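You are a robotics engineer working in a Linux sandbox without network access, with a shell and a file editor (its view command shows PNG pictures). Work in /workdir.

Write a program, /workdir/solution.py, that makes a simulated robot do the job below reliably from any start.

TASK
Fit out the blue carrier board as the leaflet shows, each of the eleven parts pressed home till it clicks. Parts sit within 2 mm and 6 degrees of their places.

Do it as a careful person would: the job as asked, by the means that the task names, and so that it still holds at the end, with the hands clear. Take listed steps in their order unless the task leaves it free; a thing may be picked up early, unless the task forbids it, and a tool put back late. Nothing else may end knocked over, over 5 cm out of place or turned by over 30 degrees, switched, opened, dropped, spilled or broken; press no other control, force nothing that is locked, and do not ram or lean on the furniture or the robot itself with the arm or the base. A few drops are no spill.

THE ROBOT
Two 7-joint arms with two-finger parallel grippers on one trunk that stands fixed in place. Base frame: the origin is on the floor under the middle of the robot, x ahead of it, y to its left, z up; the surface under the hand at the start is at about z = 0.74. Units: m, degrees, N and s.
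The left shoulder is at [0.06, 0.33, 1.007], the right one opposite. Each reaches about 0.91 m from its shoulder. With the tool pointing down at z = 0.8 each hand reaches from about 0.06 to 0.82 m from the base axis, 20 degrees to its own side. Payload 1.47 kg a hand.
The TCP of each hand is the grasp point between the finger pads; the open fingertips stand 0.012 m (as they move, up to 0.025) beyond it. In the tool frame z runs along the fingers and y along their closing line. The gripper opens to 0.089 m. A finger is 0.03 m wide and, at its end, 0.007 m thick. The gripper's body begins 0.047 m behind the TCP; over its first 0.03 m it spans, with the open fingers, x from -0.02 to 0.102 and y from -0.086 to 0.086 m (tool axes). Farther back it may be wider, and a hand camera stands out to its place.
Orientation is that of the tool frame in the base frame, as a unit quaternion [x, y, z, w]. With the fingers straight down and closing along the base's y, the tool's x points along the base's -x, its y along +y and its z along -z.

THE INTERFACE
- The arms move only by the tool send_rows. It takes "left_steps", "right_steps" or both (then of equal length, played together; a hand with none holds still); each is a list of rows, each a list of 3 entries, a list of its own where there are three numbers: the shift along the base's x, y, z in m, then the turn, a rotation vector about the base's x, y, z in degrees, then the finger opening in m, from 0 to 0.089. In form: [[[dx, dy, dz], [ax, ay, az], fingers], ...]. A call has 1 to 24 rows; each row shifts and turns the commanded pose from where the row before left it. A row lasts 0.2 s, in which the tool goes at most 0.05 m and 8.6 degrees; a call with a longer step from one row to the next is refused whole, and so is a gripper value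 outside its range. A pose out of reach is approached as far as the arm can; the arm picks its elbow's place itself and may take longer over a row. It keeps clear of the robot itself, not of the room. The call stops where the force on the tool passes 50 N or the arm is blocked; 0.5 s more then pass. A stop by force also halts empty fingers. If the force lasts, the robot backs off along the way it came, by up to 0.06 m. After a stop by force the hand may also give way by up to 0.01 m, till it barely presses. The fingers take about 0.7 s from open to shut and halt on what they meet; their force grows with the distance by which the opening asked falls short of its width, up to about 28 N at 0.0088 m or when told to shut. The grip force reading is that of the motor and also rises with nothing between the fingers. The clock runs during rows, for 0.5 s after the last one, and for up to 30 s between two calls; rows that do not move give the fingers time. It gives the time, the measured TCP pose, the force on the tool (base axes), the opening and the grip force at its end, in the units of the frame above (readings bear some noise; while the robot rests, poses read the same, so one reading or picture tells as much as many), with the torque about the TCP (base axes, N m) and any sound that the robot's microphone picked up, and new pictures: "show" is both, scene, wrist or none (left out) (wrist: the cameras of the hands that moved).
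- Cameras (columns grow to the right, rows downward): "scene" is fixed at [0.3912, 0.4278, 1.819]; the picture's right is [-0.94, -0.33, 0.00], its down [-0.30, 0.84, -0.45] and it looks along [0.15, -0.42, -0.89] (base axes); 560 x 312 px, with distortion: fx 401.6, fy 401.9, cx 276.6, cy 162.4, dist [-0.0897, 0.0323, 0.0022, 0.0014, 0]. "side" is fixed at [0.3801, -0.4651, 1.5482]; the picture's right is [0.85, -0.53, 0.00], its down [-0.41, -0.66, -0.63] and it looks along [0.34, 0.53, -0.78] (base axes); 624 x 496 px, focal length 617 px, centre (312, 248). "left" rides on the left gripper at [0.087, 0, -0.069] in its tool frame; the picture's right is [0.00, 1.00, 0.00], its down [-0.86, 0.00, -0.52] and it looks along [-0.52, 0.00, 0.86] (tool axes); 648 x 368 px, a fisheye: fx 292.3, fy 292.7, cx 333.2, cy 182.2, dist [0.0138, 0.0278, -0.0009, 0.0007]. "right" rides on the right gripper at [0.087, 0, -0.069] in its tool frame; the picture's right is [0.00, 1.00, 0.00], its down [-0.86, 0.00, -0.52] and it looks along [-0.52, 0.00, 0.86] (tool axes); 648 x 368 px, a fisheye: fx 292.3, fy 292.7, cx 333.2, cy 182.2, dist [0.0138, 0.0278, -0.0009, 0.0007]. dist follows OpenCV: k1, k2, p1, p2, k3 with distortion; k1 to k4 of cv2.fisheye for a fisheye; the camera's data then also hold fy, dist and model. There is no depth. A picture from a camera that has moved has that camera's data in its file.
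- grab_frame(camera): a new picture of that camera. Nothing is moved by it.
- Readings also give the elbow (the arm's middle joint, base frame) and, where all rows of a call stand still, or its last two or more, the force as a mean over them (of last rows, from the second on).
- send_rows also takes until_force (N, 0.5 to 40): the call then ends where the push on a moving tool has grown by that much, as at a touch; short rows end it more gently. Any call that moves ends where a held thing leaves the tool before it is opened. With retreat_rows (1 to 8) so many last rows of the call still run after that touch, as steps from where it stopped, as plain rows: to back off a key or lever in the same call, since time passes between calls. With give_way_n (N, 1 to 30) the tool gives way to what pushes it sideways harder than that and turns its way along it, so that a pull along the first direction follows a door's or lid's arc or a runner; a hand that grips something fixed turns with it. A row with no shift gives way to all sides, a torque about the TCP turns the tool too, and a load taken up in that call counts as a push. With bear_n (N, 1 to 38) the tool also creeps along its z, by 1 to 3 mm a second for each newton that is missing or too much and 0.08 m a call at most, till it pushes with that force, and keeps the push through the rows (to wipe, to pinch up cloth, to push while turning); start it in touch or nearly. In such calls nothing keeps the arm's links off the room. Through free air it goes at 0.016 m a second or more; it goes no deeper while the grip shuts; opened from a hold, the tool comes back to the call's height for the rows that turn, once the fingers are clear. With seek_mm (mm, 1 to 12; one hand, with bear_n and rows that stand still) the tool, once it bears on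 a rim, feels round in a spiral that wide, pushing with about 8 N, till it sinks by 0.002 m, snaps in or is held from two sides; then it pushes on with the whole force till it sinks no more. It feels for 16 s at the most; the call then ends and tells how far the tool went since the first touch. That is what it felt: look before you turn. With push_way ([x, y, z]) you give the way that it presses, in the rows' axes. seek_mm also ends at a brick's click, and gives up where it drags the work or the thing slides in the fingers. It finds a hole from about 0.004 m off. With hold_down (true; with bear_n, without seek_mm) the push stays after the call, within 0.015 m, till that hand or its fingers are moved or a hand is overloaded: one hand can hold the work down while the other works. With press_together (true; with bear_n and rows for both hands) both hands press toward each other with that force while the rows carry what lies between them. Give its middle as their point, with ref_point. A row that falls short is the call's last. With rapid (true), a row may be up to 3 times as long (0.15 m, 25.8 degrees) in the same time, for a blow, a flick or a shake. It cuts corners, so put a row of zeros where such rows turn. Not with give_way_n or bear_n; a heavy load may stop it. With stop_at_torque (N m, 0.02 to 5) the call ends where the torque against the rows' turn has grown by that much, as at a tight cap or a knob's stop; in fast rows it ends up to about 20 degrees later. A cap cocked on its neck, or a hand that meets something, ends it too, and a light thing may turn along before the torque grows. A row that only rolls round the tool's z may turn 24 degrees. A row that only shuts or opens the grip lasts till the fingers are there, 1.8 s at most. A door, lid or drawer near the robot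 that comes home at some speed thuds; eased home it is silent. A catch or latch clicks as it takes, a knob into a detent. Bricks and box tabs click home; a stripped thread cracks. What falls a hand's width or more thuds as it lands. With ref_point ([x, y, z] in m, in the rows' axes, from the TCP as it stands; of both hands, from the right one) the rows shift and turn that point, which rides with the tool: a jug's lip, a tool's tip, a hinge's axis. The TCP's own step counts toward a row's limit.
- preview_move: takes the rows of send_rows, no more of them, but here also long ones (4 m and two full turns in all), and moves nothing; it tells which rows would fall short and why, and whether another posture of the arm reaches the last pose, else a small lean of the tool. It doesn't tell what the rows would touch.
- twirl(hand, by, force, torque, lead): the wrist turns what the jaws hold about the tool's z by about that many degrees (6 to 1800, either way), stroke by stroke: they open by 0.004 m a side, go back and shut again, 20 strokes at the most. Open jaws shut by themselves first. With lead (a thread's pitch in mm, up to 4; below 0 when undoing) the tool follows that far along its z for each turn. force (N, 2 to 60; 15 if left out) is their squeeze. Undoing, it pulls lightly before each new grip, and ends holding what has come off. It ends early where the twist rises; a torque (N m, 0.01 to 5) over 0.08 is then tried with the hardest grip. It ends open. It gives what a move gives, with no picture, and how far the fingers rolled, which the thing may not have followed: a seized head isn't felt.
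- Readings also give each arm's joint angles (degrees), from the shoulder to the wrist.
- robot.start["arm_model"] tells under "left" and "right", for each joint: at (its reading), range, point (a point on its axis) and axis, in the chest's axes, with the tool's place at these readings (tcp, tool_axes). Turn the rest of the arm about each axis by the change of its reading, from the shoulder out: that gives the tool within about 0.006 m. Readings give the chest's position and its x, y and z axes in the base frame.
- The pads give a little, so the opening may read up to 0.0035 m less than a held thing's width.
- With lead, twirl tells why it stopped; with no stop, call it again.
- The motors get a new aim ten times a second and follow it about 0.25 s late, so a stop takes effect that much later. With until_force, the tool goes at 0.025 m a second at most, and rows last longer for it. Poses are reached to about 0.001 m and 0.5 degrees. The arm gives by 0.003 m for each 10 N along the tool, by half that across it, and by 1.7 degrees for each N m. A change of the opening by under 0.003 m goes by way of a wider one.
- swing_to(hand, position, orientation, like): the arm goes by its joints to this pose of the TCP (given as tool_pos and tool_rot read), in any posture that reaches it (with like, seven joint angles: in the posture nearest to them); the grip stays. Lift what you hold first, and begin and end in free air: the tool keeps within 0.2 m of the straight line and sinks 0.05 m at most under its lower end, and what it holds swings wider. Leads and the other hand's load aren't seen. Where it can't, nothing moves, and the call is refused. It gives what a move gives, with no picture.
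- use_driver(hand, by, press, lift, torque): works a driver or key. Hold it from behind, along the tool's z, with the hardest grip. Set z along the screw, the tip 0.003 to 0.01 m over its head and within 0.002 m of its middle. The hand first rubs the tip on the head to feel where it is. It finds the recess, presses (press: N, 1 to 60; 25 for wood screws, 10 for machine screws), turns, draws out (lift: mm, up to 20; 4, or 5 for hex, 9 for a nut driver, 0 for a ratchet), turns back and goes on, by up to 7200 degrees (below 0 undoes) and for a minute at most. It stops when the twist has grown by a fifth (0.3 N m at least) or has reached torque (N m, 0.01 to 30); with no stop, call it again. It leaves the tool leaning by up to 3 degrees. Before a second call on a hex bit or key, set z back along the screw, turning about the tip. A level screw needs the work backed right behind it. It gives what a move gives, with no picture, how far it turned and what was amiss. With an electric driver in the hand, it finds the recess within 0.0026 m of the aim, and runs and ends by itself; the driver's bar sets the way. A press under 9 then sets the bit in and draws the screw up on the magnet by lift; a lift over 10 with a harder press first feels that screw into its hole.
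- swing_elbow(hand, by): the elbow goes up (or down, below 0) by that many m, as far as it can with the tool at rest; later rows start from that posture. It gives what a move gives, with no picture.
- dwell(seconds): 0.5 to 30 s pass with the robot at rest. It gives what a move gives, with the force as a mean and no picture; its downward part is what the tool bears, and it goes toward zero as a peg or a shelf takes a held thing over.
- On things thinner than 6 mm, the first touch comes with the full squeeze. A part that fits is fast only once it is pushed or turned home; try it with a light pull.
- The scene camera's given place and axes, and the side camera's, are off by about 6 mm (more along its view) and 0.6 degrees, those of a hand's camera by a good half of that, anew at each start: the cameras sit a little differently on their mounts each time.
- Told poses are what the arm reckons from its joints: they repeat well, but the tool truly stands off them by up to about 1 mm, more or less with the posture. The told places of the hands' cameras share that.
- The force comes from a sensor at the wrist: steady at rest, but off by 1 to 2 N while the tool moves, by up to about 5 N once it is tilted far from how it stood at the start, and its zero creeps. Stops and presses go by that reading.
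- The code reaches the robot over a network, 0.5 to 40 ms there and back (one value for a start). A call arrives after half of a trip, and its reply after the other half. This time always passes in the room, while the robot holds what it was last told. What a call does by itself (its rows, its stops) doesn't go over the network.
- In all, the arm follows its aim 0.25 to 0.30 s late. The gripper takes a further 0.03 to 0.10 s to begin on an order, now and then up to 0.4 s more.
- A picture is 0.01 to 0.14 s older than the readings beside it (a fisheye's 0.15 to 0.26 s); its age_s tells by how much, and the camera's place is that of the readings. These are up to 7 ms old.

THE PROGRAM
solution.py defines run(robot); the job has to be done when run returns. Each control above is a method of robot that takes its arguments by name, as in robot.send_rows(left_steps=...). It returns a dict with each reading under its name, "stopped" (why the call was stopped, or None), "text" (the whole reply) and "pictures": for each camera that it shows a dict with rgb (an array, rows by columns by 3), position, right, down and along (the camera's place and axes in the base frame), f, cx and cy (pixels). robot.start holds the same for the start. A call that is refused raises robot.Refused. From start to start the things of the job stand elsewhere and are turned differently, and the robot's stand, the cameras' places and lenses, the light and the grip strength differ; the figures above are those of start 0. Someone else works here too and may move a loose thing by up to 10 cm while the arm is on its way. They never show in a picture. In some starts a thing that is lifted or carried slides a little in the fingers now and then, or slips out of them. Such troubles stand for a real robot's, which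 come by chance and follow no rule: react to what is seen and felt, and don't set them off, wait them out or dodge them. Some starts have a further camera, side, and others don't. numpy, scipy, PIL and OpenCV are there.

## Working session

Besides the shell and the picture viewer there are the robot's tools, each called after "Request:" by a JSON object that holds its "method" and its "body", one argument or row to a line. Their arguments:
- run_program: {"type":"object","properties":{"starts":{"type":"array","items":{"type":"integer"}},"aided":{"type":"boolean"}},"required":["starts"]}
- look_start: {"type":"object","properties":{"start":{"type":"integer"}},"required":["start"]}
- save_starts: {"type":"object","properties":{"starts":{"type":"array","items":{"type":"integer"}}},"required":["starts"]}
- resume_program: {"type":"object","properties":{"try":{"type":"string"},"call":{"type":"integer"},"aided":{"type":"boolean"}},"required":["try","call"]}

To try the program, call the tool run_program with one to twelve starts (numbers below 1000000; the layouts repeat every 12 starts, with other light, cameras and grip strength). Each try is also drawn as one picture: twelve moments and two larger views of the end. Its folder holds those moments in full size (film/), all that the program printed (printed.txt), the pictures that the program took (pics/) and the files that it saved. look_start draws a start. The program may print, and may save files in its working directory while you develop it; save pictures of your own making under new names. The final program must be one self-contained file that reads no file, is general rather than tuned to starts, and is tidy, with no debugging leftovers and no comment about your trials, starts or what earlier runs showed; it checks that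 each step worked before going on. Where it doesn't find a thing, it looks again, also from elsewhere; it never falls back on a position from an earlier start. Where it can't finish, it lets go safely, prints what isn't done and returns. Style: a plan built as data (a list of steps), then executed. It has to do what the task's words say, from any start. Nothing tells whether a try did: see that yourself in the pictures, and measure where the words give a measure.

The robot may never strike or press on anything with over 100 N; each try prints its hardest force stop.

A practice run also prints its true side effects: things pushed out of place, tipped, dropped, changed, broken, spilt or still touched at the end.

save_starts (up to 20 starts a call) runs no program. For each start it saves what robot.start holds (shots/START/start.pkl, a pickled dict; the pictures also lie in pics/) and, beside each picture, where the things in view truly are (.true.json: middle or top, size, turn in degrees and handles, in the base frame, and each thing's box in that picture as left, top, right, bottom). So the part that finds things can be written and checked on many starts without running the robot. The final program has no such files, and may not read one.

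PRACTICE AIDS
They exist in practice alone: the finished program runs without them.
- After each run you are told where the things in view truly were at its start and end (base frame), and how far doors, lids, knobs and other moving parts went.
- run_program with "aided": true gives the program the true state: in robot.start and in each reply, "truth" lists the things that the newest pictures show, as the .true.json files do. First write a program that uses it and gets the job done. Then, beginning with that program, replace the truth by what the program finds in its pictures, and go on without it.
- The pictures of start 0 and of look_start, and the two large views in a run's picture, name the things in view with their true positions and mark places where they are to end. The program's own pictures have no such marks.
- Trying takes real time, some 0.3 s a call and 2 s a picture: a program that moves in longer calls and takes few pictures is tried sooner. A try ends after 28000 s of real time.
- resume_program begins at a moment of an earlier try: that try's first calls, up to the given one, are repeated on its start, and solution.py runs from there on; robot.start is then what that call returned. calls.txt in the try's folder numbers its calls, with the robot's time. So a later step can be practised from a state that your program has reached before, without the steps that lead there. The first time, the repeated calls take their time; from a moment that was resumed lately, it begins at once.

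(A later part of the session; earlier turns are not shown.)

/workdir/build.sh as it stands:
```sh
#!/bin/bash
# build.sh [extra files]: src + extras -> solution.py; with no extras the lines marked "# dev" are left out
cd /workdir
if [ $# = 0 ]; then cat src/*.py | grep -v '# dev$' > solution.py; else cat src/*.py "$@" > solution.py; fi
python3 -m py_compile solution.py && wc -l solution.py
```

```bash
cd /workdir && ./build.sh && cp solution.py sol_031.py && rm -rf src_old11 && cp -r src src_old11; awk 'length>125' solution.py | wc -l; grep -c "# dev" solution.py; grep -n "open(\|pickle\|truth" solution.py; pgrep -fa t_finds
```

```text
1958 solution.py
0
0
```

Request:
{"method": "run_program", "body": {
  "starts": [666,667,668,669,670,671],
  "aided": false
}}

```text
start 666: the program ran to its end; ended at 765 s after 567 calls; force stops 0; side effects: none; picture: runs/031_start666/film.png
truly, at the start (base frame, m): red node module middle [0.717, 0.11, 0.77], turned -91.0 degrees; yellow node module middle [0.623, 0.155, 0.77], turned -91.0 degrees; green node module middle [0.718, 0.152, 0.77], turned -91.0 degrees; orange node module middle [0.622, 0.113, 0.77], turned -91.0 degrees; clock card middle [0.722, -0.172, 0.765], turned -81.0 degrees; purple radio stick middle [0.729, -0.213, 0.767], turned -81.0 degrees; power module middle [0.418, 0.047, 0.746], turned -97.0 degrees; grey relay middle [0.73, 0.035, 0.748], turned 35.0 degrees; red fuse middle [0.381, -0.212, 0.743], turned 98.0 degrees; blue fuse middle [0.385, -0.257, 0.743], turned 135.0 degrees; copper chip cooler middle [0.746, -0.024, 0.749], turned 18.0 degrees; green patch lead middle [0.529, 0.488, 0.743]; yellow deck middle [0.527, -0.33, 0.757], turned -93.0 degrees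; green patch plug middle [0.621, 0.509, 0.746], turned -90.0 degrees; green patch plug middle [0.621, 0.466, 0.746], turned -90.0 degrees; blue patch lead middle [0.529, 0.402, 0.743]
truly, at the end (base frame, m): red node module middle [0.657, 0.02, 0.786], turned -90.0 degrees; yellow node module middle [0.657, -0.02, 0.786], turned -90.0 degrees; green node module middle [0.657, -0.06, 0.786], turned -90.0 degrees; orange node module middle [0.657, -0.1, 0.787], turned -90.0 degrees; clock card middle [0.54, -0.06, 0.781], turned -90.0 degrees; purple radio stick middle [0.54, -0.1, 0.783], turned -90.0 degrees; power module middle [0.503, 0.02, 0.782], turned -90.0 degrees; grey relay middle [0.495, -0.02, 0.78], turned -90.0 degrees; red fuse middle [0.495, -0.06, 0.775], turned -90.0 degrees; blue fuse middle [0.495, -0.1, 0.775], turned -90.0 degrees; copper chip cooler middle [0.537, -0.014, 0.771], turned 90.0 degrees; green deck middle [0.527, -0.482, 0.757], turned -92.0 degrees; green patch lead middle [0.529, 0.488, 0.743]; blue patch lead middle [0.529, 0.402, 0.743]; yellow deck middle [0.527, -0.33, 0.757], turned -93.0 degrees; red patch lead middle [0.529, 0.317, 0.743]
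survey
bring_out cooler
bring_out relay
bring_out power module
bring_out blue fuse
bring_out red fuse
fit red module
fit yellow module
fit green module
fit orange module
fit cooler
fit radio
fit clock
fit relay
fit power module
fit blue fuse
fit red fuse
check
All eleven parts are home.

start 667: the program ran to its end; ended at 900 s after 643 calls; force stops 0; side effects: none; picture: runs/031_start667/film.png
truly, at the start (base frame, m): red node module middle [0.694, 0.162, 0.77], turned -84.0 degrees; yellow node module middle [0.595, 0.195, 0.77], turned -84.0 degrees; green node module middle [0.689, 0.204, 0.77], turned -84.0 degrees; orange node module middle [0.599, 0.153, 0.77], turned -84.0 degrees; clock card middle [0.626, -0.143, 0.765], turned -91.0 degrees; purple radio stick middle [0.625, -0.184, 0.767], turned -91.0 degrees; power module middle [0.738, 0.055, 0.746], turned 155.0 degrees; grey relay middle [0.435, 0.082, 0.748], turned -6.0 degrees; red fuse middle [0.46, -0.026, 0.743], turned 53.0 degrees; blue fuse middle [0.749, -0.079, 0.743], turned 60.0 degrees; copper chip cooler middle [0.428, -0.19, 0.749], turned 7.0 degrees; yellow deck middle [0.527, -0.28, 0.757], turned -93.0 degrees; card holder middle [0.586, -0.163, 0.747], turned -91.0 degrees; yellow patch lead middle [0.53, 0.283, 0.743]; module holder middle [0.599, 0.174, 0.747], turned -84.0 degrees; red patch lead middle [0.529, 0.367, 0.743]
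truly, at the end (base frame, m): red node module middle [0.657, 0.07, 0.786], turned -90.0 degrees; yellow node module middle [0.657, 0.03, 0.787], turned -90.0 degrees; green node module middle [0.657, -0.01, 0.787], turned -90.0 degrees; orange node module middle [0.657, -0.05, 0.786], turned -90.0 degrees; clock card middle [0.54, -0.01, 0.78], turned -90.0 degrees; purple radio stick middle [0.54, -0.05, 0.783], turned -90.0 degrees; power module middle [0.503, 0.07, 0.782], turned -90.0 degrees; grey relay middle [0.495, 0.03, 0.78], turned -90.0 degrees; red fuse middle [0.494, -0.01, 0.776], turned -90.0 degrees; blue fuse middle [0.495, -0.05, 0.775], turned -90.0 degrees; copper chip cooler middle [0.537, 0.036, 0.771], turned 90.0 degrees; green deck middle [0.527, -0.432, 0.757], turned -92.0 degrees; blue patch lead middle [0.529, 0.452, 0.743]; green patch lead middle [0.529, 0.538, 0.743]; red patch lead middle [0.529, 0.367, 0.743]; stack base middle [0.537, -0.61, 0.75], turned -90.0 degrees
survey
bring_out cooler
bring_out relay
bring_out power module
bring_out blue fuse
bring_out red fuse
fit red module
fit yellow module
fit green module
fit orange module
fit cooler
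fit radio
fit clock
fit relay
fit power module
fit blue fuse
fit red fuse
check
All eleven parts are home.

start 668: the program ran to its end; ended at 705 s after 535 calls; force stops 0; side effects: none; picture: runs/031_start668/film.png
truly, at the start (base frame, m): red node module middle [0.717, 0.103, 0.77], turned -90.0 degrees; yellow node module middle [0.622, 0.145, 0.77], turned -90.0 degrees; green node module middle [0.717, 0.145, 0.77], turned -90.0 degrees; orange node module middle [0.622, 0.103, 0.77], turned -90.0 degrees; clock card middle [0.637, -0.192, 0.765], turned -98.0 degrees; purple radio stick middle [0.631, -0.233, 0.767], turned -98.0 degrees; power module middle [0.416, 0.126, 0.746], turned -17.0 degrees; grey relay middle [0.437, 0.025, 0.748], turned 132.0 degrees; red fuse middle [0.411, -0.141, 0.743], turned 59.0 degrees; blue fuse middle [0.387, -0.084, 0.743], turned -14.0 degrees; copper chip cooler middle [0.383, 0.049, 0.749], turned -21.0 degrees; yellow patch lead middle [0.53, 0.233, 0.743]; module holder middle [0.624, 0.124, 0.747], turned -90.0 degrees; yellow patch plug middle [0.621, 0.211, 0.746], turned -90.0 degrees; red patch lead middle [0.529, 0.317, 0.743]; yellow patch plug middle [0.621, 0.254, 0.746], turned -90.0 degrees
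truly, at the end (base frame, m): red node module middle [0.657, 0.02, 0.787], turned -90.0 degrees; yellow node module middle [0.657, -0.02, 0.787], turned -90.0 degrees; green node module middle [0.657, -0.06, 0.786], turned -90.0 degrees; orange node module middle [0.657, -0.1, 0.786], turned -90.0 degrees; clock card middle [0.54, -0.06, 0.78], turned -90.0 degrees; purple radio stick middle [0.54, -0.1, 0.783], turned -90.0 degrees; power module middle [0.503, 0.02, 0.782], turned -90.0 degrees; grey relay middle [0.495, -0.02, 0.78], turned -90.0 degrees; red fuse middle [0.495, -0.06, 0.775], turned -90.0 degrees; blue fuse middle [0.495, -0.1, 0.776], turned -90.0 degrees; copper chip cooler middle [0.537, -0.014, 0.771], turned -90.0 degrees; green deck middle [0.527, -0.482, 0.757], turned -92.0 degrees; green patch lead middle [0.529, 0.488, 0.743]; blue patch lead middle [0.529, 0.402, 0.743]; yellow deck middle [0.527, -0.33, 0.757], turned -93.0 degrees; red patch lead middle [0.529, 0.317, 0.743]
survey
bring_out cooler
bring_out relay
bring_out power module
bring_out blue fuse
bring_out red fuse
fit red module
fit yellow module
fit green module
fit orange module
fit cooler
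fit radio
fit clock
fit relay
fit power module
fit blue fuse
fit red fuse
check
All eleven parts are home.

start 669: the program ran to its end; ended at 739 s after 569 calls; force stops 0; side effects: none; picture: runs/031_start669/film.png
truly, at the start (base frame, m): red node module middle [0.702, 0.103, 0.77], turned -89.0 degrees; yellow node module middle [0.607, 0.144, 0.77], turned -89.0 degrees; green node module middle [0.702, 0.145, 0.77], turned -89.0 degrees; orange node module middle [0.607, 0.102, 0.77], turned -89.0 degrees; clock card middle [0.648, -0.19, 0.765], turned -92.0 degrees; purple radio stick middle [0.647, -0.231, 0.767], turned -92.0 degrees; power module middle [0.403, -0.066, 0.746], turned 8.0 degrees; grey relay middle [0.402, -0.005, 0.748], turned -42.0 degrees; red fuse middle [0.734, -0.137, 0.743], turned -110.0 degrees; blue fuse middle [0.731, -0.199, 0.743], turned 97.0 degrees; copper chip cooler middle [0.492, -0.187, 0.749], turned -35.0 degrees; yellow deck middle [0.527, -0.33, 0.757], turned -93.0 degrees; card holder middle [0.607, -0.209, 0.747], turned -92.0 degrees; blue deck middle [0.667, -0.33, 0.757], turned -87.0 degrees; yellow patch lead middle [0.53, 0.233, 0.743]; green deck middle [0.527, -0.482, 0.757], turned -92.0 degrees
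truly, at the end (base frame, m): red node module middle [0.657, 0.02, 0.787], turned -90.0 degrees; yellow node module middle [0.657, -0.02, 0.787], turned -90.0 degrees; green node module middle [0.657, -0.06, 0.786], turned -90.0 degrees; orange node module middle [0.657, -0.1, 0.786], turned -90.0 degrees; clock card middle [0.54, -0.06, 0.781], turned -90.0 degrees; purple radio stick middle [0.54, -0.1, 0.783], turned -90.0 degrees; power module middle [0.502, 0.02, 0.782], turned -90.0 degrees; grey relay middle [0.495, -0.02, 0.78], turned -90.0 degrees; red fuse middle [0.495, -0.06, 0.775], turned -90.0 degrees; blue fuse middle [0.494, -0.1, 0.775], turned 90.0 degrees; copper chip cooler middle [0.537, -0.014, 0.771], turned -90.0 degrees; green deck middle [0.527, -0.482, 0.757], turned -92.0 degrees; green patch lead middle [0.529, 0.488, 0.743]; blue patch lead middle [0.529, 0.402, 0.743]; yellow deck middle [0.527, -0.33, 0.757], turned -93.0 degrees; red patch lead middle [0.529, 0.317, 0.743]
survey
bring_out cooler
bring_out relay
bring_out power module
bring_out blue fuse
bring_out red fuse
fit red module
fit yellow module
fit green module
fit orange module
fit cooler
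fit radio
fit clock
fit relay
fit power module
fit blue fuse
fit red fuse
check
All eleven parts are home.

start 670: the program ran to its end; ended at 742 s after 574 calls; force stops 0; side effects: none; picture: runs/031_start670/film.png
truly, at the start (base frame, m): red node module middle [0.709, 0.095, 0.77], turned -91.0 degrees; yellow node module middle [0.614, 0.138, 0.77], turned -91.0 degrees; green node module middle [0.709, 0.137, 0.77], turned -91.0 degrees; orange node module middle [0.614, 0.096, 0.77], turned -91.0 degrees; clock card middle [0.667, -0.178, 0.765], turned -85.0 degrees; purple radio stick middle [0.671, -0.22, 0.767], turned -85.0 degrees; power module middle [0.424, 0.066, 0.746], turned 19.0 degrees; grey relay middle [0.402, -0.073, 0.748], turned -56.0 degrees; red fuse middle [0.549, -0.232, 0.743], turned -129.0 degrees; blue fuse middle [0.744, -0.236, 0.743], turned 38.0 degrees; copper chip cooler middle [0.46, -0.226, 0.749], turned -4.0 degrees; yellow deck middle [0.527, -0.33, 0.757], turned -93.0 degrees; card holder middle [0.629, -0.202, 0.747], turned -85.0 degrees; blue deck middle [0.667, -0.33, 0.757], turned -87.0 degrees; green deck middle [0.527, -0.482, 0.757], turned -92.0 degrees; red deck middle [0.667, -0.482, 0.757], turned -88.0 degrees
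truly, at the end (base frame, m): red node module middle [0.657, 0.02, 0.786], turned -90.0 degrees; yellow node module middle [0.657, -0.02, 0.787], turned -90.0 degrees; green node module middle [0.657, -0.06, 0.786], turned -90.0 degrees; orange node module middle [0.657, -0.1, 0.787], turned -90.0 degrees; clock card middle [0.54, -0.06, 0.78], turned -90.0 degrees; purple radio stick middle [0.54, -0.1, 0.783], turned -90.0 degrees; power module middle [0.503, 0.02, 0.782], turned -90.0 degrees; grey relay middle [0.495, -0.02, 0.78], turned -90.0 degrees; red fuse middle [0.495, -0.06, 0.776], turned -90.0 degrees; blue fuse middle [0.495, -0.1, 0.776], turned 90.0 degrees; copper chip cooler middle [0.537, -0.014, 0.771], turned -90.0 degrees; green deck middle [0.527, -0.482, 0.757], turned -92.0 degrees; green patch lead middle [0.529, 0.488, 0.743]; blue patch lead middle [0.529, 0.402, 0.743]; yellow deck middle [0.527, -0.33, 0.757], turned -93.0 degrees; red patch lead middle [0.529, 0.317, 0.743]
survey
bring_out cooler
bring_out relay
bring_out power module
bring_out blue fuse
bring_out red fuse
fit red module
fit yellow module
fit green module
fit orange module
fit cooler
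fit radio
fit clock
fit relay
fit power module
fit blue fuse
fit red fuse
check
All eleven parts are home.

start 671: the program ran to its end; ended at 919 s after 682 calls; force stops 0; side effects: none; picture: runs/031_start671/film.png
truly, at the start (base frame, m): red node module middle [0.717, 0.103, 0.77], turned -90.0 degrees; yellow node module middle [0.622, 0.145, 0.77], turned -90.0 degrees; green node module middle [0.717, 0.145, 0.77], turned -90.0 degrees; orange node module middle [0.622, 0.103, 0.77], turned -90.0 degrees; clock card middle [0.714, -0.184, 0.765], turned -90.0 degrees; purple radio stick middle [0.714, -0.226, 0.767], turned -90.0 degrees; power module middle [0.666, 0.195, 0.75], turned -75.0 degrees; grey relay middle [0.419, 0.064, 0.748], turned 150.0 degrees; red fuse middle [0.414, -0.005, 0.743], turned 10.0 degrees; blue fuse middle [0.767, -0.067, 0.743], turned 122.0 degrees; copper chip cooler middle [0.428, -0.093, 0.749], turned 178.0 degrees; yellow patch lead middle [0.53, 0.233, 0.743]; red patch lead middle [0.529, 0.317, 0.743]; module holder middle [0.624, 0.124, 0.747], turned -90.0 degrees; yellow patch plug middle [0.621, 0.212, 0.746], turned -89.0 degrees; yellow patch plug middle [0.621, 0.254, 0.746], turned -90.0 degrees
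truly, at the end (base frame, m): red node module middle [0.657, 0.02, 0.787], turned -90.0 degrees; yellow node module middle [0.657, -0.02, 0.786], turned -90.0 degrees; green node module middle [0.657, -0.06, 0.786], turned -90.0 degrees; orange node module middle [0.657, -0.1, 0.786], turned -90.0 degrees; clock card middle [0.54, -0.06, 0.781], turned -90.0 degrees; purple radio stick middle [0.54, -0.1, 0.783], turned -90.0 degrees; power module middle [0.503, 0.02, 0.781], turned -90.0 degrees; grey relay middle [0.494, -0.02, 0.78], turned -90.0 degrees; red fuse middle [0.494, -0.06, 0.775], turned 90.0 degrees; blue fuse middle [0.495, -0.1, 0.776], turned -90.0 degrees; copper chip cooler middle [0.537, -0.014, 0.771], turned -90.0 degrees; green deck middle [0.527, -0.482, 0.757], turned -92.0 degrees; green patch lead middle [0.529, 0.488, 0.743]; blue patch lead middle [0.529, 0.402, 0.743]; yellow deck middle [0.527, -0.33, 0.757], turned -93.0 degrees; red patch lead middle [0.529, 0.317, 0.743]
survey
bring_out cooler
bring_out relay
bring_out power module
bring_out blue fuse
the fingers did not close on the blue fuse
bring_out red fuse
fit red module
fit yellow module
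fit green module
fit orange module
fit cooler
fit radio
fit clock
fit relay
fit power module
the fingers did not get down to the power module
fit blue fuse
fit red fuse
check
All eleven parts are home.
```

```bash
cd /workdir; cmp solution.py sol_031.py && echo same; ls runs | tail -8
```

```text
same
029_start665
030_start665
031_start666
031_start667
031_start668
031_start669
031_start670
031_start671
```

```bash
cd /workdir && cmp solution.py sol_031.py && echo same && wc -l solution.py && ls runs | tail -5
```

```text
same
1958 solution.py
031_start667
031_start668
031_start669
031_start670
031_start671
```

Request:
{"method": "run_program", "body": {
  "starts": [672,673,674,675,676,677],
  "aided": false
}}

```text
start 672: the program ran to its end; ended at 776 s after 586 calls; force stops 0; side effects: none; picture: runs/032_start672/film.png
truly, at the start (base frame, m): red node module middle [0.761, 0.15, 0.77], turned -89.0 degrees; yellow node module middle [0.665, 0.191, 0.77], turned -89.0 degrees; green node module middle [0.76, 0.192, 0.77], turned -89.0 degrees; orange node module middle [0.666, 0.149, 0.77], turned -89.0 degrees; clock card middle [0.717, -0.14, 0.765], turned -93.0 degrees; purple radio stick middle [0.715, -0.182, 0.767], turned -93.0 degrees; power module middle [0.793, -0.039, 0.746], turned 66.0 degrees; grey relay middle [0.691, 0.225, 0.748], turned 64.0 degrees; red fuse middle [0.482, -0.148, 0.743], turned -141.0 degrees; blue fuse middle [0.48, 0.028, 0.743], turned -51.0 degrees; copper chip cooler middle [0.454, 0.099, 0.749], turned -173.0 degrees; yellow patch lead middle [0.58, 0.283, 0.743]; red patch lead middle [0.579, 0.367, 0.743]; yellow patch plug middle [0.671, 0.261, 0.746], turned -90.0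 degrees; yellow patch plug middle [0.671, 0.304, 0.746], turned -90.0 degrees; module holder middle [0.668, 0.17, 0.747], turned -89.0 degrees
truly, at the end (base frame, m): red node module middle [0.707, 0.07, 0.787], turned -90.0 degrees; yellow node module middle [0.707, 0.03, 0.787], turned -90.0 degrees; green node module middle [0.707, -0.01, 0.787], turned -90.0 degrees; orange node module middle [0.707, -0.05, 0.786], turned -90.0 degrees; clock card middle [0.59, -0.01, 0.781], turned -90.0 degrees; purple radio stick middle [0.59, -0.05, 0.783], turned -90.0 degrees; power module middle [0.553, 0.07, 0.782], turned -90.0 degrees; grey relay middle [0.545, 0.03, 0.78], turned -90.0 degrees; red fuse middle [0.545, -0.01, 0.776], turned -90.0 degrees; blue fuse middle [0.545, -0.05, 0.776], turned 90.0 degrees; copper chip cooler middle [0.587, 0.036, 0.771], turned 90.0 degrees; blue patch lead middle [0.579, 0.452, 0.743]; green deck middle [0.577, -0.432, 0.757], turned -92.0 degrees; green patch lead middle [0.579, 0.538, 0.743]; red patch lead middle [0.579, 0.367, 0.743]; stack base middle [0.587, -0.61, 0.75], turned -90.0 degrees
survey
bring_out cooler
bring_out relay
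bring_out power module
bring_out blue fuse
bring_out red fuse
fit red module
fit yellow module
fit green module
fit orange module
fit cooler
fit radio
fit clock
fit relay
fit power module
fit blue fuse
fit red fuse
check
All eleven parts are home.

start 673: the program ran to its end; ended at 718 s after 534 calls; force stops 0; side effects: none; picture: runs/032_start673/film.png
truly, at the start (base frame, m): red node module middle [0.78, 0.092, 0.77], turned -92.0 degrees; yellow node module middle [0.687, 0.138, 0.77], turned -92.0 degrees; green node module middle [0.781, 0.134, 0.77], turned -92.0 degrees; orange node module middle [0.685, 0.096, 0.77], turned -92.0 degrees; clock card middle [0.714, -0.185, 0.765], turned -92.0 degrees; purple radio stick middle [0.713, -0.227, 0.767], turned -92.0 degrees; power module middle [0.498, -0.09, 0.746], turned 5.0 degrees; grey relay middle [0.475, -0.001, 0.748], turned 140.0 degrees; red fuse middle [0.454, -0.221, 0.743], turned -2.0 degrees; blue fuse middle [0.548, -0.188, 0.743], turned -123.0 degrees; copper chip cooler middle [0.438, -0.117, 0.749], turned -58.0 degrees; yellow patch lead middle [0.58, 0.233, 0.743]; red patch lead middle [0.579, 0.317, 0.743]; yellow patch plug middle [0.671, 0.211, 0.746], turned -90.0 degrees; yellow patch plug middle [0.671, 0.254, 0.746], turned -90.0 degrees; yellow deck middle [0.577, -0.33, 0.757], turned -93.0 degrees
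truly, at the end (base frame, m): red node module middle [0.707, 0.02, 0.787], turned -90.0 degrees; yellow node module middle [0.707, -0.02, 0.786], turned -90.0 degrees; green node module middle [0.707, -0.06, 0.786], turned -90.0 degrees; orange node module middle [0.707, -0.1, 0.786], turned -90.0 degrees; clock card middle [0.59, -0.06, 0.78], turned -90.0 degrees; purple radio stick middle [0.59, -0.1, 0.783], turned -90.0 degrees; power module middle [0.553, 0.02, 0.782], turned -90.0 degrees; grey relay middle [0.545, -0.02, 0.781], turned -90.0 degrees; red fuse middle [0.545, -0.06, 0.775], turned -90.0 degrees; blue fuse middle [0.544, -0.1, 0.775], turned 90.0 degrees; copper chip cooler middle [0.587, -0.014, 0.771], turned -90.0 degrees; green patch lead middle [0.579, 0.488, 0.743]; green deck middle [0.577, -0.482, 0.757], turned -92.0 degrees; blue patch lead middle [0.579, 0.402, 0.743]; yellow deck middle [0.577, -0.33, 0.757], turned -93.0 degrees; red patch lead middle [0.579, 0.317, 0.743]
survey
bring_out cooler
bring_out relay
bring_out power module
bring_out blue fuse
bring_out red fuse
fit red module
fit yellow module
fit green module
fit orange module
fit cooler
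fit radio
fit clock
fit relay
fit power module
fit blue fuse
fit red fuse
check
All eleven parts are home.

start 674: the program ran to its end; ended at 772 s after 594 calls; force stops 0; side effects: none; picture: runs/032_start674/film.png
truly, at the start (base frame, m): red node module middle [0.729, 0.15, 0.77], turned -91.0 degrees; yellow node module middle [0.634, 0.193, 0.77], turned -91.0 degrees; green node module middle [0.729, 0.192, 0.77], turned -91.0 degrees; orange node module middle [0.634, 0.151, 0.77], turned -91.0 degrees; clock card middle [0.654, -0.133, 0.765], turned -92.0 degrees; purple radio stick middle [0.653, -0.175, 0.767], turned -92.0 degrees; power module middle [0.435, 0.096, 0.746], turned 41.0 degrees; grey relay middle [0.405, -0.046, 0.748], turned -118.0 degrees; red fuse middle [0.501, -0.165, 0.743], turned 87.0 degrees; blue fuse middle [0.523, 0.115, 0.745], turned -90.0 degrees; copper chip cooler middle [0.743, -0.05, 0.749], turned 156.0 degrees; green patch lead middle [0.529, 0.538, 0.743]; yellow deck middle [0.527, -0.28, 0.757], turned -93.0 degrees; blue patch lead middle [0.529, 0.452, 0.743]; card holder middle [0.613, -0.153, 0.747], turned -92.0 degrees; green patch plug middle [0.621, 0.559, 0.746], turned -90.0 degrees
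truly, at the end (base frame, m): red node module middle [0.657, 0.07, 0.786], turned -90.0 degrees; yellow node module middle [0.657, 0.03, 0.786], turned -90.0 degrees; green node module middle [0.657, -0.01, 0.786], turned -90.0 degrees; orange node module middle [0.657, -0.05, 0.786], turned -90.0 degrees; clock card middle [0.54, -0.01, 0.781], turned -90.0 degrees; purple radio stick middle [0.54, -0.05, 0.783], turned -90.0 degrees; power module middle [0.503, 0.07, 0.782], turned -90.0 degrees; grey relay middle [0.495, 0.03, 0.781], turned -90.0 degrees; red fuse middle [0.495, -0.01, 0.776], turned -90.0 degrees; blue fuse middle [0.494, -0.05, 0.775], turned 90.0 degrees; copper chip cooler middle [0.537, 0.036, 0.771], turned 90.0 degrees; green deck middle [0.527, -0.432, 0.757], turned -92.0 degrees; blue patch lead middle [0.529, 0.452, 0.743]; green patch lead middle [0.529, 0.538, 0.743]; red patch lead middle [0.529, 0.367, 0.743]; stack base middle [0.537, -0.61, 0.75], turned -90.0 degrees
survey
bring_out cooler
bring_out relay
bring_out power module
bring_out blue fuse
bring_out red fuse
fit red module
fit yellow module
fit green module
fit orange module
fit cooler
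fit radio
fit clock
fit relay
fit power module
fit blue fuse
the fingers did not get down to the blue fuse
fit red fuse
check
All eleven parts are home.

start 675: the program ran to its end; ended at 698 s after 555 calls; force stops 0; side effects: none; picture: runs/032_start675/film.png
truly, at the start (base frame, m): red node module middle [0.707, 0.166, 0.77], turned -88.0 degrees; yellow node module middle [0.611, 0.206, 0.77], turned -88.0 degrees; green node module middle [0.706, 0.208, 0.77], turned -88.0 degrees; orange node module middle [0.612, 0.164, 0.77], turned -88.0 degrees; clock card middle [0.65, -0.132, 0.765], turned -85.0 degrees; purple radio stick middle [0.654, -0.174, 0.767], turned -85.0 degrees; power module middle [0.749, 0.037, 0.746], turned 53.0 degrees; grey relay middle [0.4, 0.124, 0.748], turned -107.0 degrees; red fuse middle [0.414, -0.109, 0.743], turned -88.0 degrees; blue fuse middle [0.446, 0.12, 0.743], turned 159.0 degrees; copper chip cooler middle [0.374, 0.05, 0.749], turned -164.0 degrees; yellow deck middle [0.527, -0.28, 0.757], turned -93.0 degrees; card holder middle [0.612, -0.156, 0.747], turned -85.0 degrees; yellow patch lead middle [0.53, 0.283, 0.743]; blue deck middle [0.667, -0.28, 0.757], turned -87.0 degrees; green deck middle [0.527, -0.432, 0.757], turned -92.0 degrees
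truly, at the end (base frame, m): red node module middle [0.657, 0.07, 0.786], turned -90.0 degrees; yellow node module middle [0.657, 0.03, 0.787], turned -90.0 degrees; green node module middle [0.657, -0.01, 0.786], turned -90.0 degrees; orange node module middle [0.657, -0.05, 0.787], turned -90.0 degrees; clock card middle [0.54, -0.01, 0.78], turned -90.0 degrees; purple radio stick middle [0.54, -0.05, 0.783], turned -90.0 degrees; power module middle [0.503, 0.07, 0.782], turned -90.0 degrees; grey relay middle [0.495, 0.03, 0.781], turned -90.0 degrees; red fuse middle [0.495, -0.01, 0.776], turned -90.0 degrees; blue fuse middle [0.495, -0.05, 0.775], turned 90.0 degrees; copper chip cooler middle [0.537, 0.036, 0.771], turned -90.0 degrees; blue patch lead middle [0.529, 0.452, 0.743]; green deck middle [0.527, -0.432, 0.757], turned -92.0 degrees; green patch lead middle [0.529, 0.538, 0.743]; red patch lead middle [0.529, 0.367, 0.743]; stack base middle [0.537, -0.61, 0.75], turned -90.0 degrees
survey
bring_out cooler
bring_out relay
bring_out power module
bring_out blue fuse
bring_out red fuse
fit red module
fit yellow module
fit green module
fit orange module
fit cooler
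fit radio
fit clock
fit relay
fit power module
fit blue fuse
fit red fuse
check
All eleven parts are home.

start 676: the program ran to its end; ended at 816 s after 600 calls; force stops 0; side effects: none; picture: runs/032_start676/film.png
truly, at the start (base frame, m): red node module middle [0.72, 0.197, 0.77], turned -92.0 degrees; yellow node module middle [0.627, 0.243, 0.77], turned -92.0 degrees; green node module middle [0.722, 0.239, 0.77], turned -92.0 degrees; orange node module middle [0.625, 0.201, 0.77], turned -92.0 degrees; clock card middle [0.677, -0.08, 0.765], turned -86.0 degrees; purple radio stick middle [0.68, -0.121, 0.767], turned -86.0 degrees; power module middle [0.402, 0.117, 0.746], turned -176.0 degrees; grey relay middle [0.727, 0.047, 0.748], turned 163.0 degrees; red fuse middle [0.716, 0.004, 0.743], turned -27.0 degrees; blue fuse middle [0.455, 0.031, 0.743], turned -4.0 degrees; copper chip cooler middle [0.392, -0.015, 0.749], turned 109.0 degrees; yellow patch lead middle [0.53, 0.333, 0.743]; yellow deck middle [0.527, -0.23, 0.757], turned -93.0 degrees; red patch lead middle [0.529, 0.417, 0.743]; yellow patch plug middle [0.621, 0.311, 0.746], turned -90.0 degrees; yellow patch plug middle [0.621, 0.354, 0.746], turned -90.0 degrees
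truly, at the end (base frame, m): red node module middle [0.657, 0.12, 0.787], turned -90.0 degrees; yellow node module middle [0.657, 0.08, 0.786], turned -90.0 degrees; green node module middle [0.657, 0.04, 0.786], turned -90.0 degrees; orange node module middle [0.657, 0.0, 0.786], turned -90.0 degrees; clock card middle [0.54, 0.04, 0.78], turned -90.0 degrees; purple radio stick middle [0.54, 0.0, 0.783], turned -90.0 degrees; power module middle [0.503, 0.12, 0.782], turned -90.0 degrees; grey relay middle [0.495, 0.08, 0.78], turned -90.0 degrees; red fuse middle [0.495, 0.04, 0.776], turned 90.0 degrees; blue fuse middle [0.494, 0.0, 0.776], turned 90.0 degrees; copper chip cooler middle [0.537, 0.086, 0.771], turned 90.0 degrees; blue patch lead middle [0.529, 0.502, 0.743]; red patch lead middle [0.529, 0.417, 0.743]; green deck middle [0.527, -0.382, 0.757], turned -92.0 degrees; stack base middle [0.537, -0.56, 0.75], turned -90.0 degrees; green patch lead middle [0.529, 0.588, 0.743]
survey
bring_out cooler
bring_out relay
bring_out power module
bring_out blue fuse
bring_out red fuse
fit red module
fit yellow module
fit green module
fit orange module
fit cooler
fit radio
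fit clock
fit relay
fit power module
fit blue fuse
fit red fuse
check
All eleven parts are home.

start 677: the program ran to its end; ended at 1137 s after 782 calls; force stops 0; side effects: none; picture: runs/032_start677/film.png
truly, at the start (base frame, m): red node module middle [0.717, 0.053, 0.77], turned -90.0 degrees; yellow node module middle [0.622, 0.095, 0.77], turned -90.0 degrees; green node module middle [0.717, 0.095, 0.77], turned -90.0 degrees; orange node module middle [0.622, 0.053, 0.77], turned -90.0 degrees; clock card middle [0.669, -0.233, 0.765], turned -87.0 degrees; purple radio stick middle [0.671, -0.274, 0.767], turned -87.0 degrees; power module middle [0.585, 0.022, 0.752], turned -90.0 degrees; grey relay middle [0.35, -0.014, 0.748], turned 105.0 degrees; red fuse middle [0.396, -0.253, 0.743], turned 23.0 degrees; blue fuse middle [0.738, -0.078, 0.743], turned 151.0 degrees; copper chip cooler middle [0.433, -0.057, 0.749], turned -113.0 degrees; yellow patch lead middle [0.53, 0.183, 0.743]; module holder middle [0.624, 0.074, 0.747], turned -90.0 degrees; yellow patch plug middle [0.621, 0.161, 0.746], turned -90.0 degrees; red patch lead middle [0.529, 0.267, 0.743]; yellow patch plug middle [0.621, 0.204, 0.746], turned -90.0 degrees
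truly, at the end (base frame, m): red node module middle [0.657, -0.03, 0.786], turned -90.0 degrees; yellow node module middle [0.657, -0.07, 0.786], turned -90.0 degrees; green node module middle [0.657, -0.11, 0.786], turned -90.0 degrees; orange node module middle [0.657, -0.15, 0.786], turned -90.0 degrees; clock card middle [0.54, -0.11, 0.78], turned -90.0 degrees; purple radio stick middle [0.54, -0.15, 0.783], turned -90.0 degrees; power module middle [0.503, -0.03, 0.782], turned -90.0 degrees; grey relay middle [0.495, -0.07, 0.78], turned -90.0 degrees; red fuse middle [0.495, -0.11, 0.776], turned -90.0 degrees; blue fuse middle [0.495, -0.15, 0.775], turned -90.0 degrees; copper chip cooler middle [0.537, -0.064, 0.771], turned -90.0 degrees; green patch lead middle [0.529, 0.438, 0.743]; green deck middle [0.527, -0.532, 0.757], turned -92.0 degrees; yellow deck middle [0.527, -0.38, 0.757], turned -93.0 degrees; blue patch lead middle [0.529, 0.352, 0.743]; red patch lead middle [0.529, 0.267, 0.743]
survey
bring_out cooler
bring_out relay
bring_out power module
the fingers did not get down to the power module
bring_out blue fuse
bring_out red fuse
fit red module
fit yellow module
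fit green module
fit orange module
fit cooler
fit radio
fit clock
fit relay
fit power module
fit blue fuse
fit red fuse
check
All eleven parts are home.
```

```bash
cd /workdir && cmp solution.py sol_031.py && echo same && for s in 672 673 674 675 676 677; do echo "== $s"; grep -v -E '^(fit|bring_out|survey|check)' runs/032_start$s/printed.txt; done; grep -n -i -E 'open\(|pickle|truth|imwrite|np\.save|debug' solution.py
```

```text
same
== 672
All eleven parts are home.
== 673
All eleven parts are home.
== 674
the fingers did not get down to the blue fuse
All eleven parts are home.
== 675
All eleven parts are home.
== 676
All eleven parts are home.
== 677
the fingers did not get down to the power module
All eleven parts are home.
```

View /workdir/runs/032_start677/film.png

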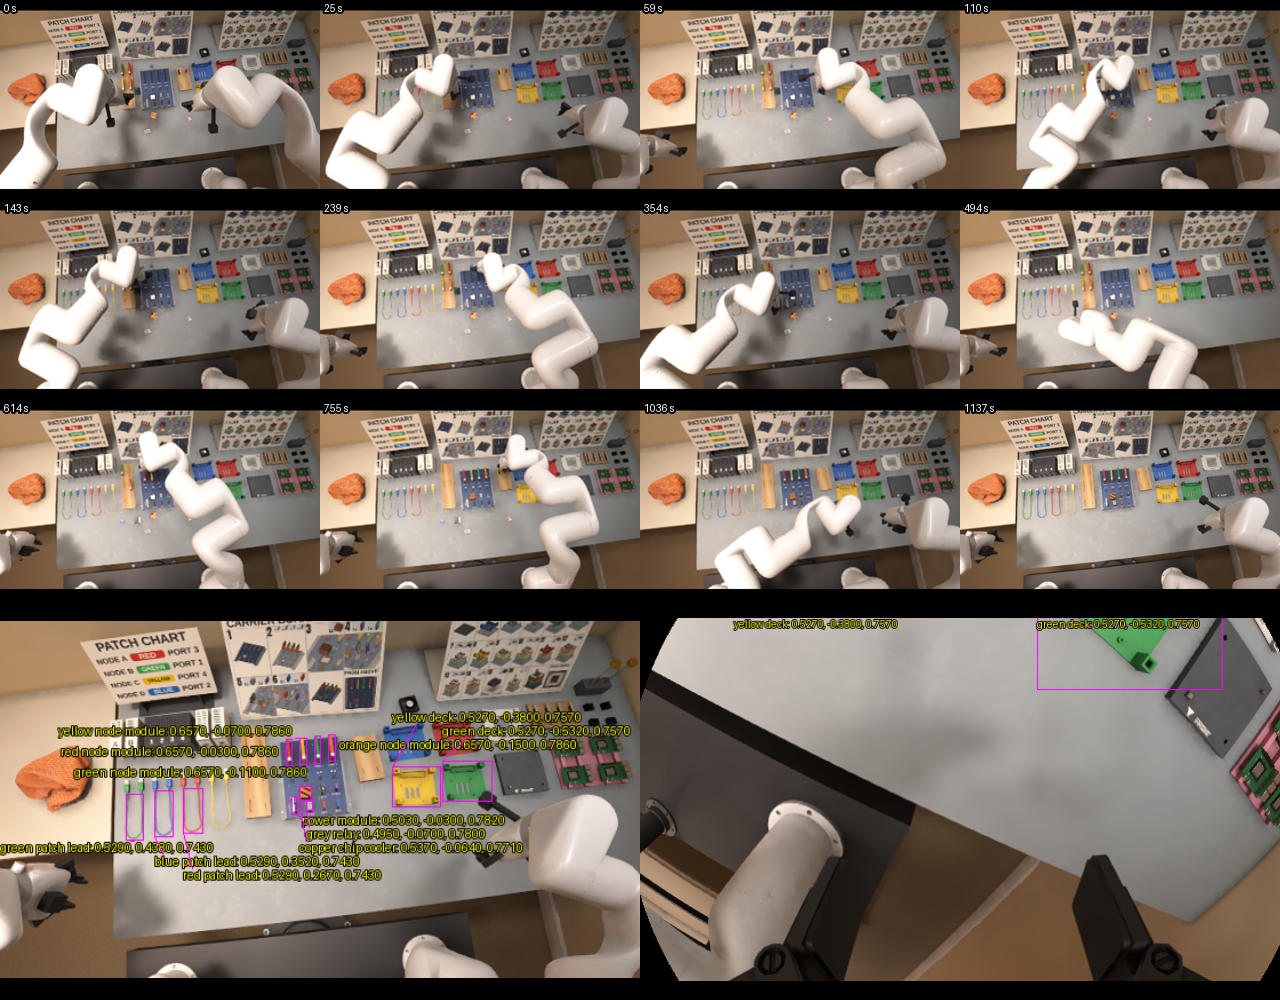

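View /workdir/runs/032_start674/film.png

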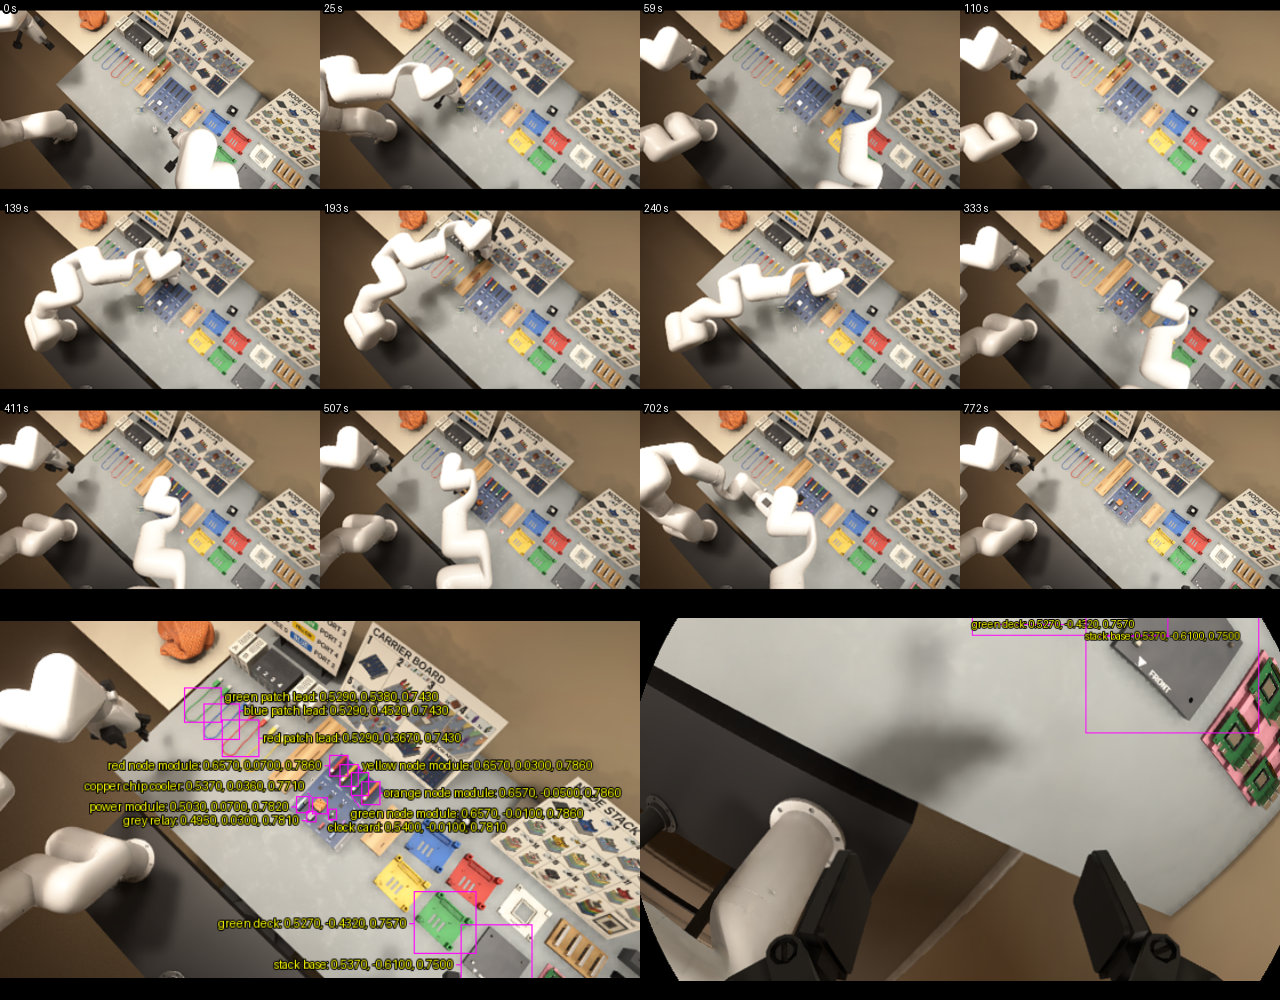

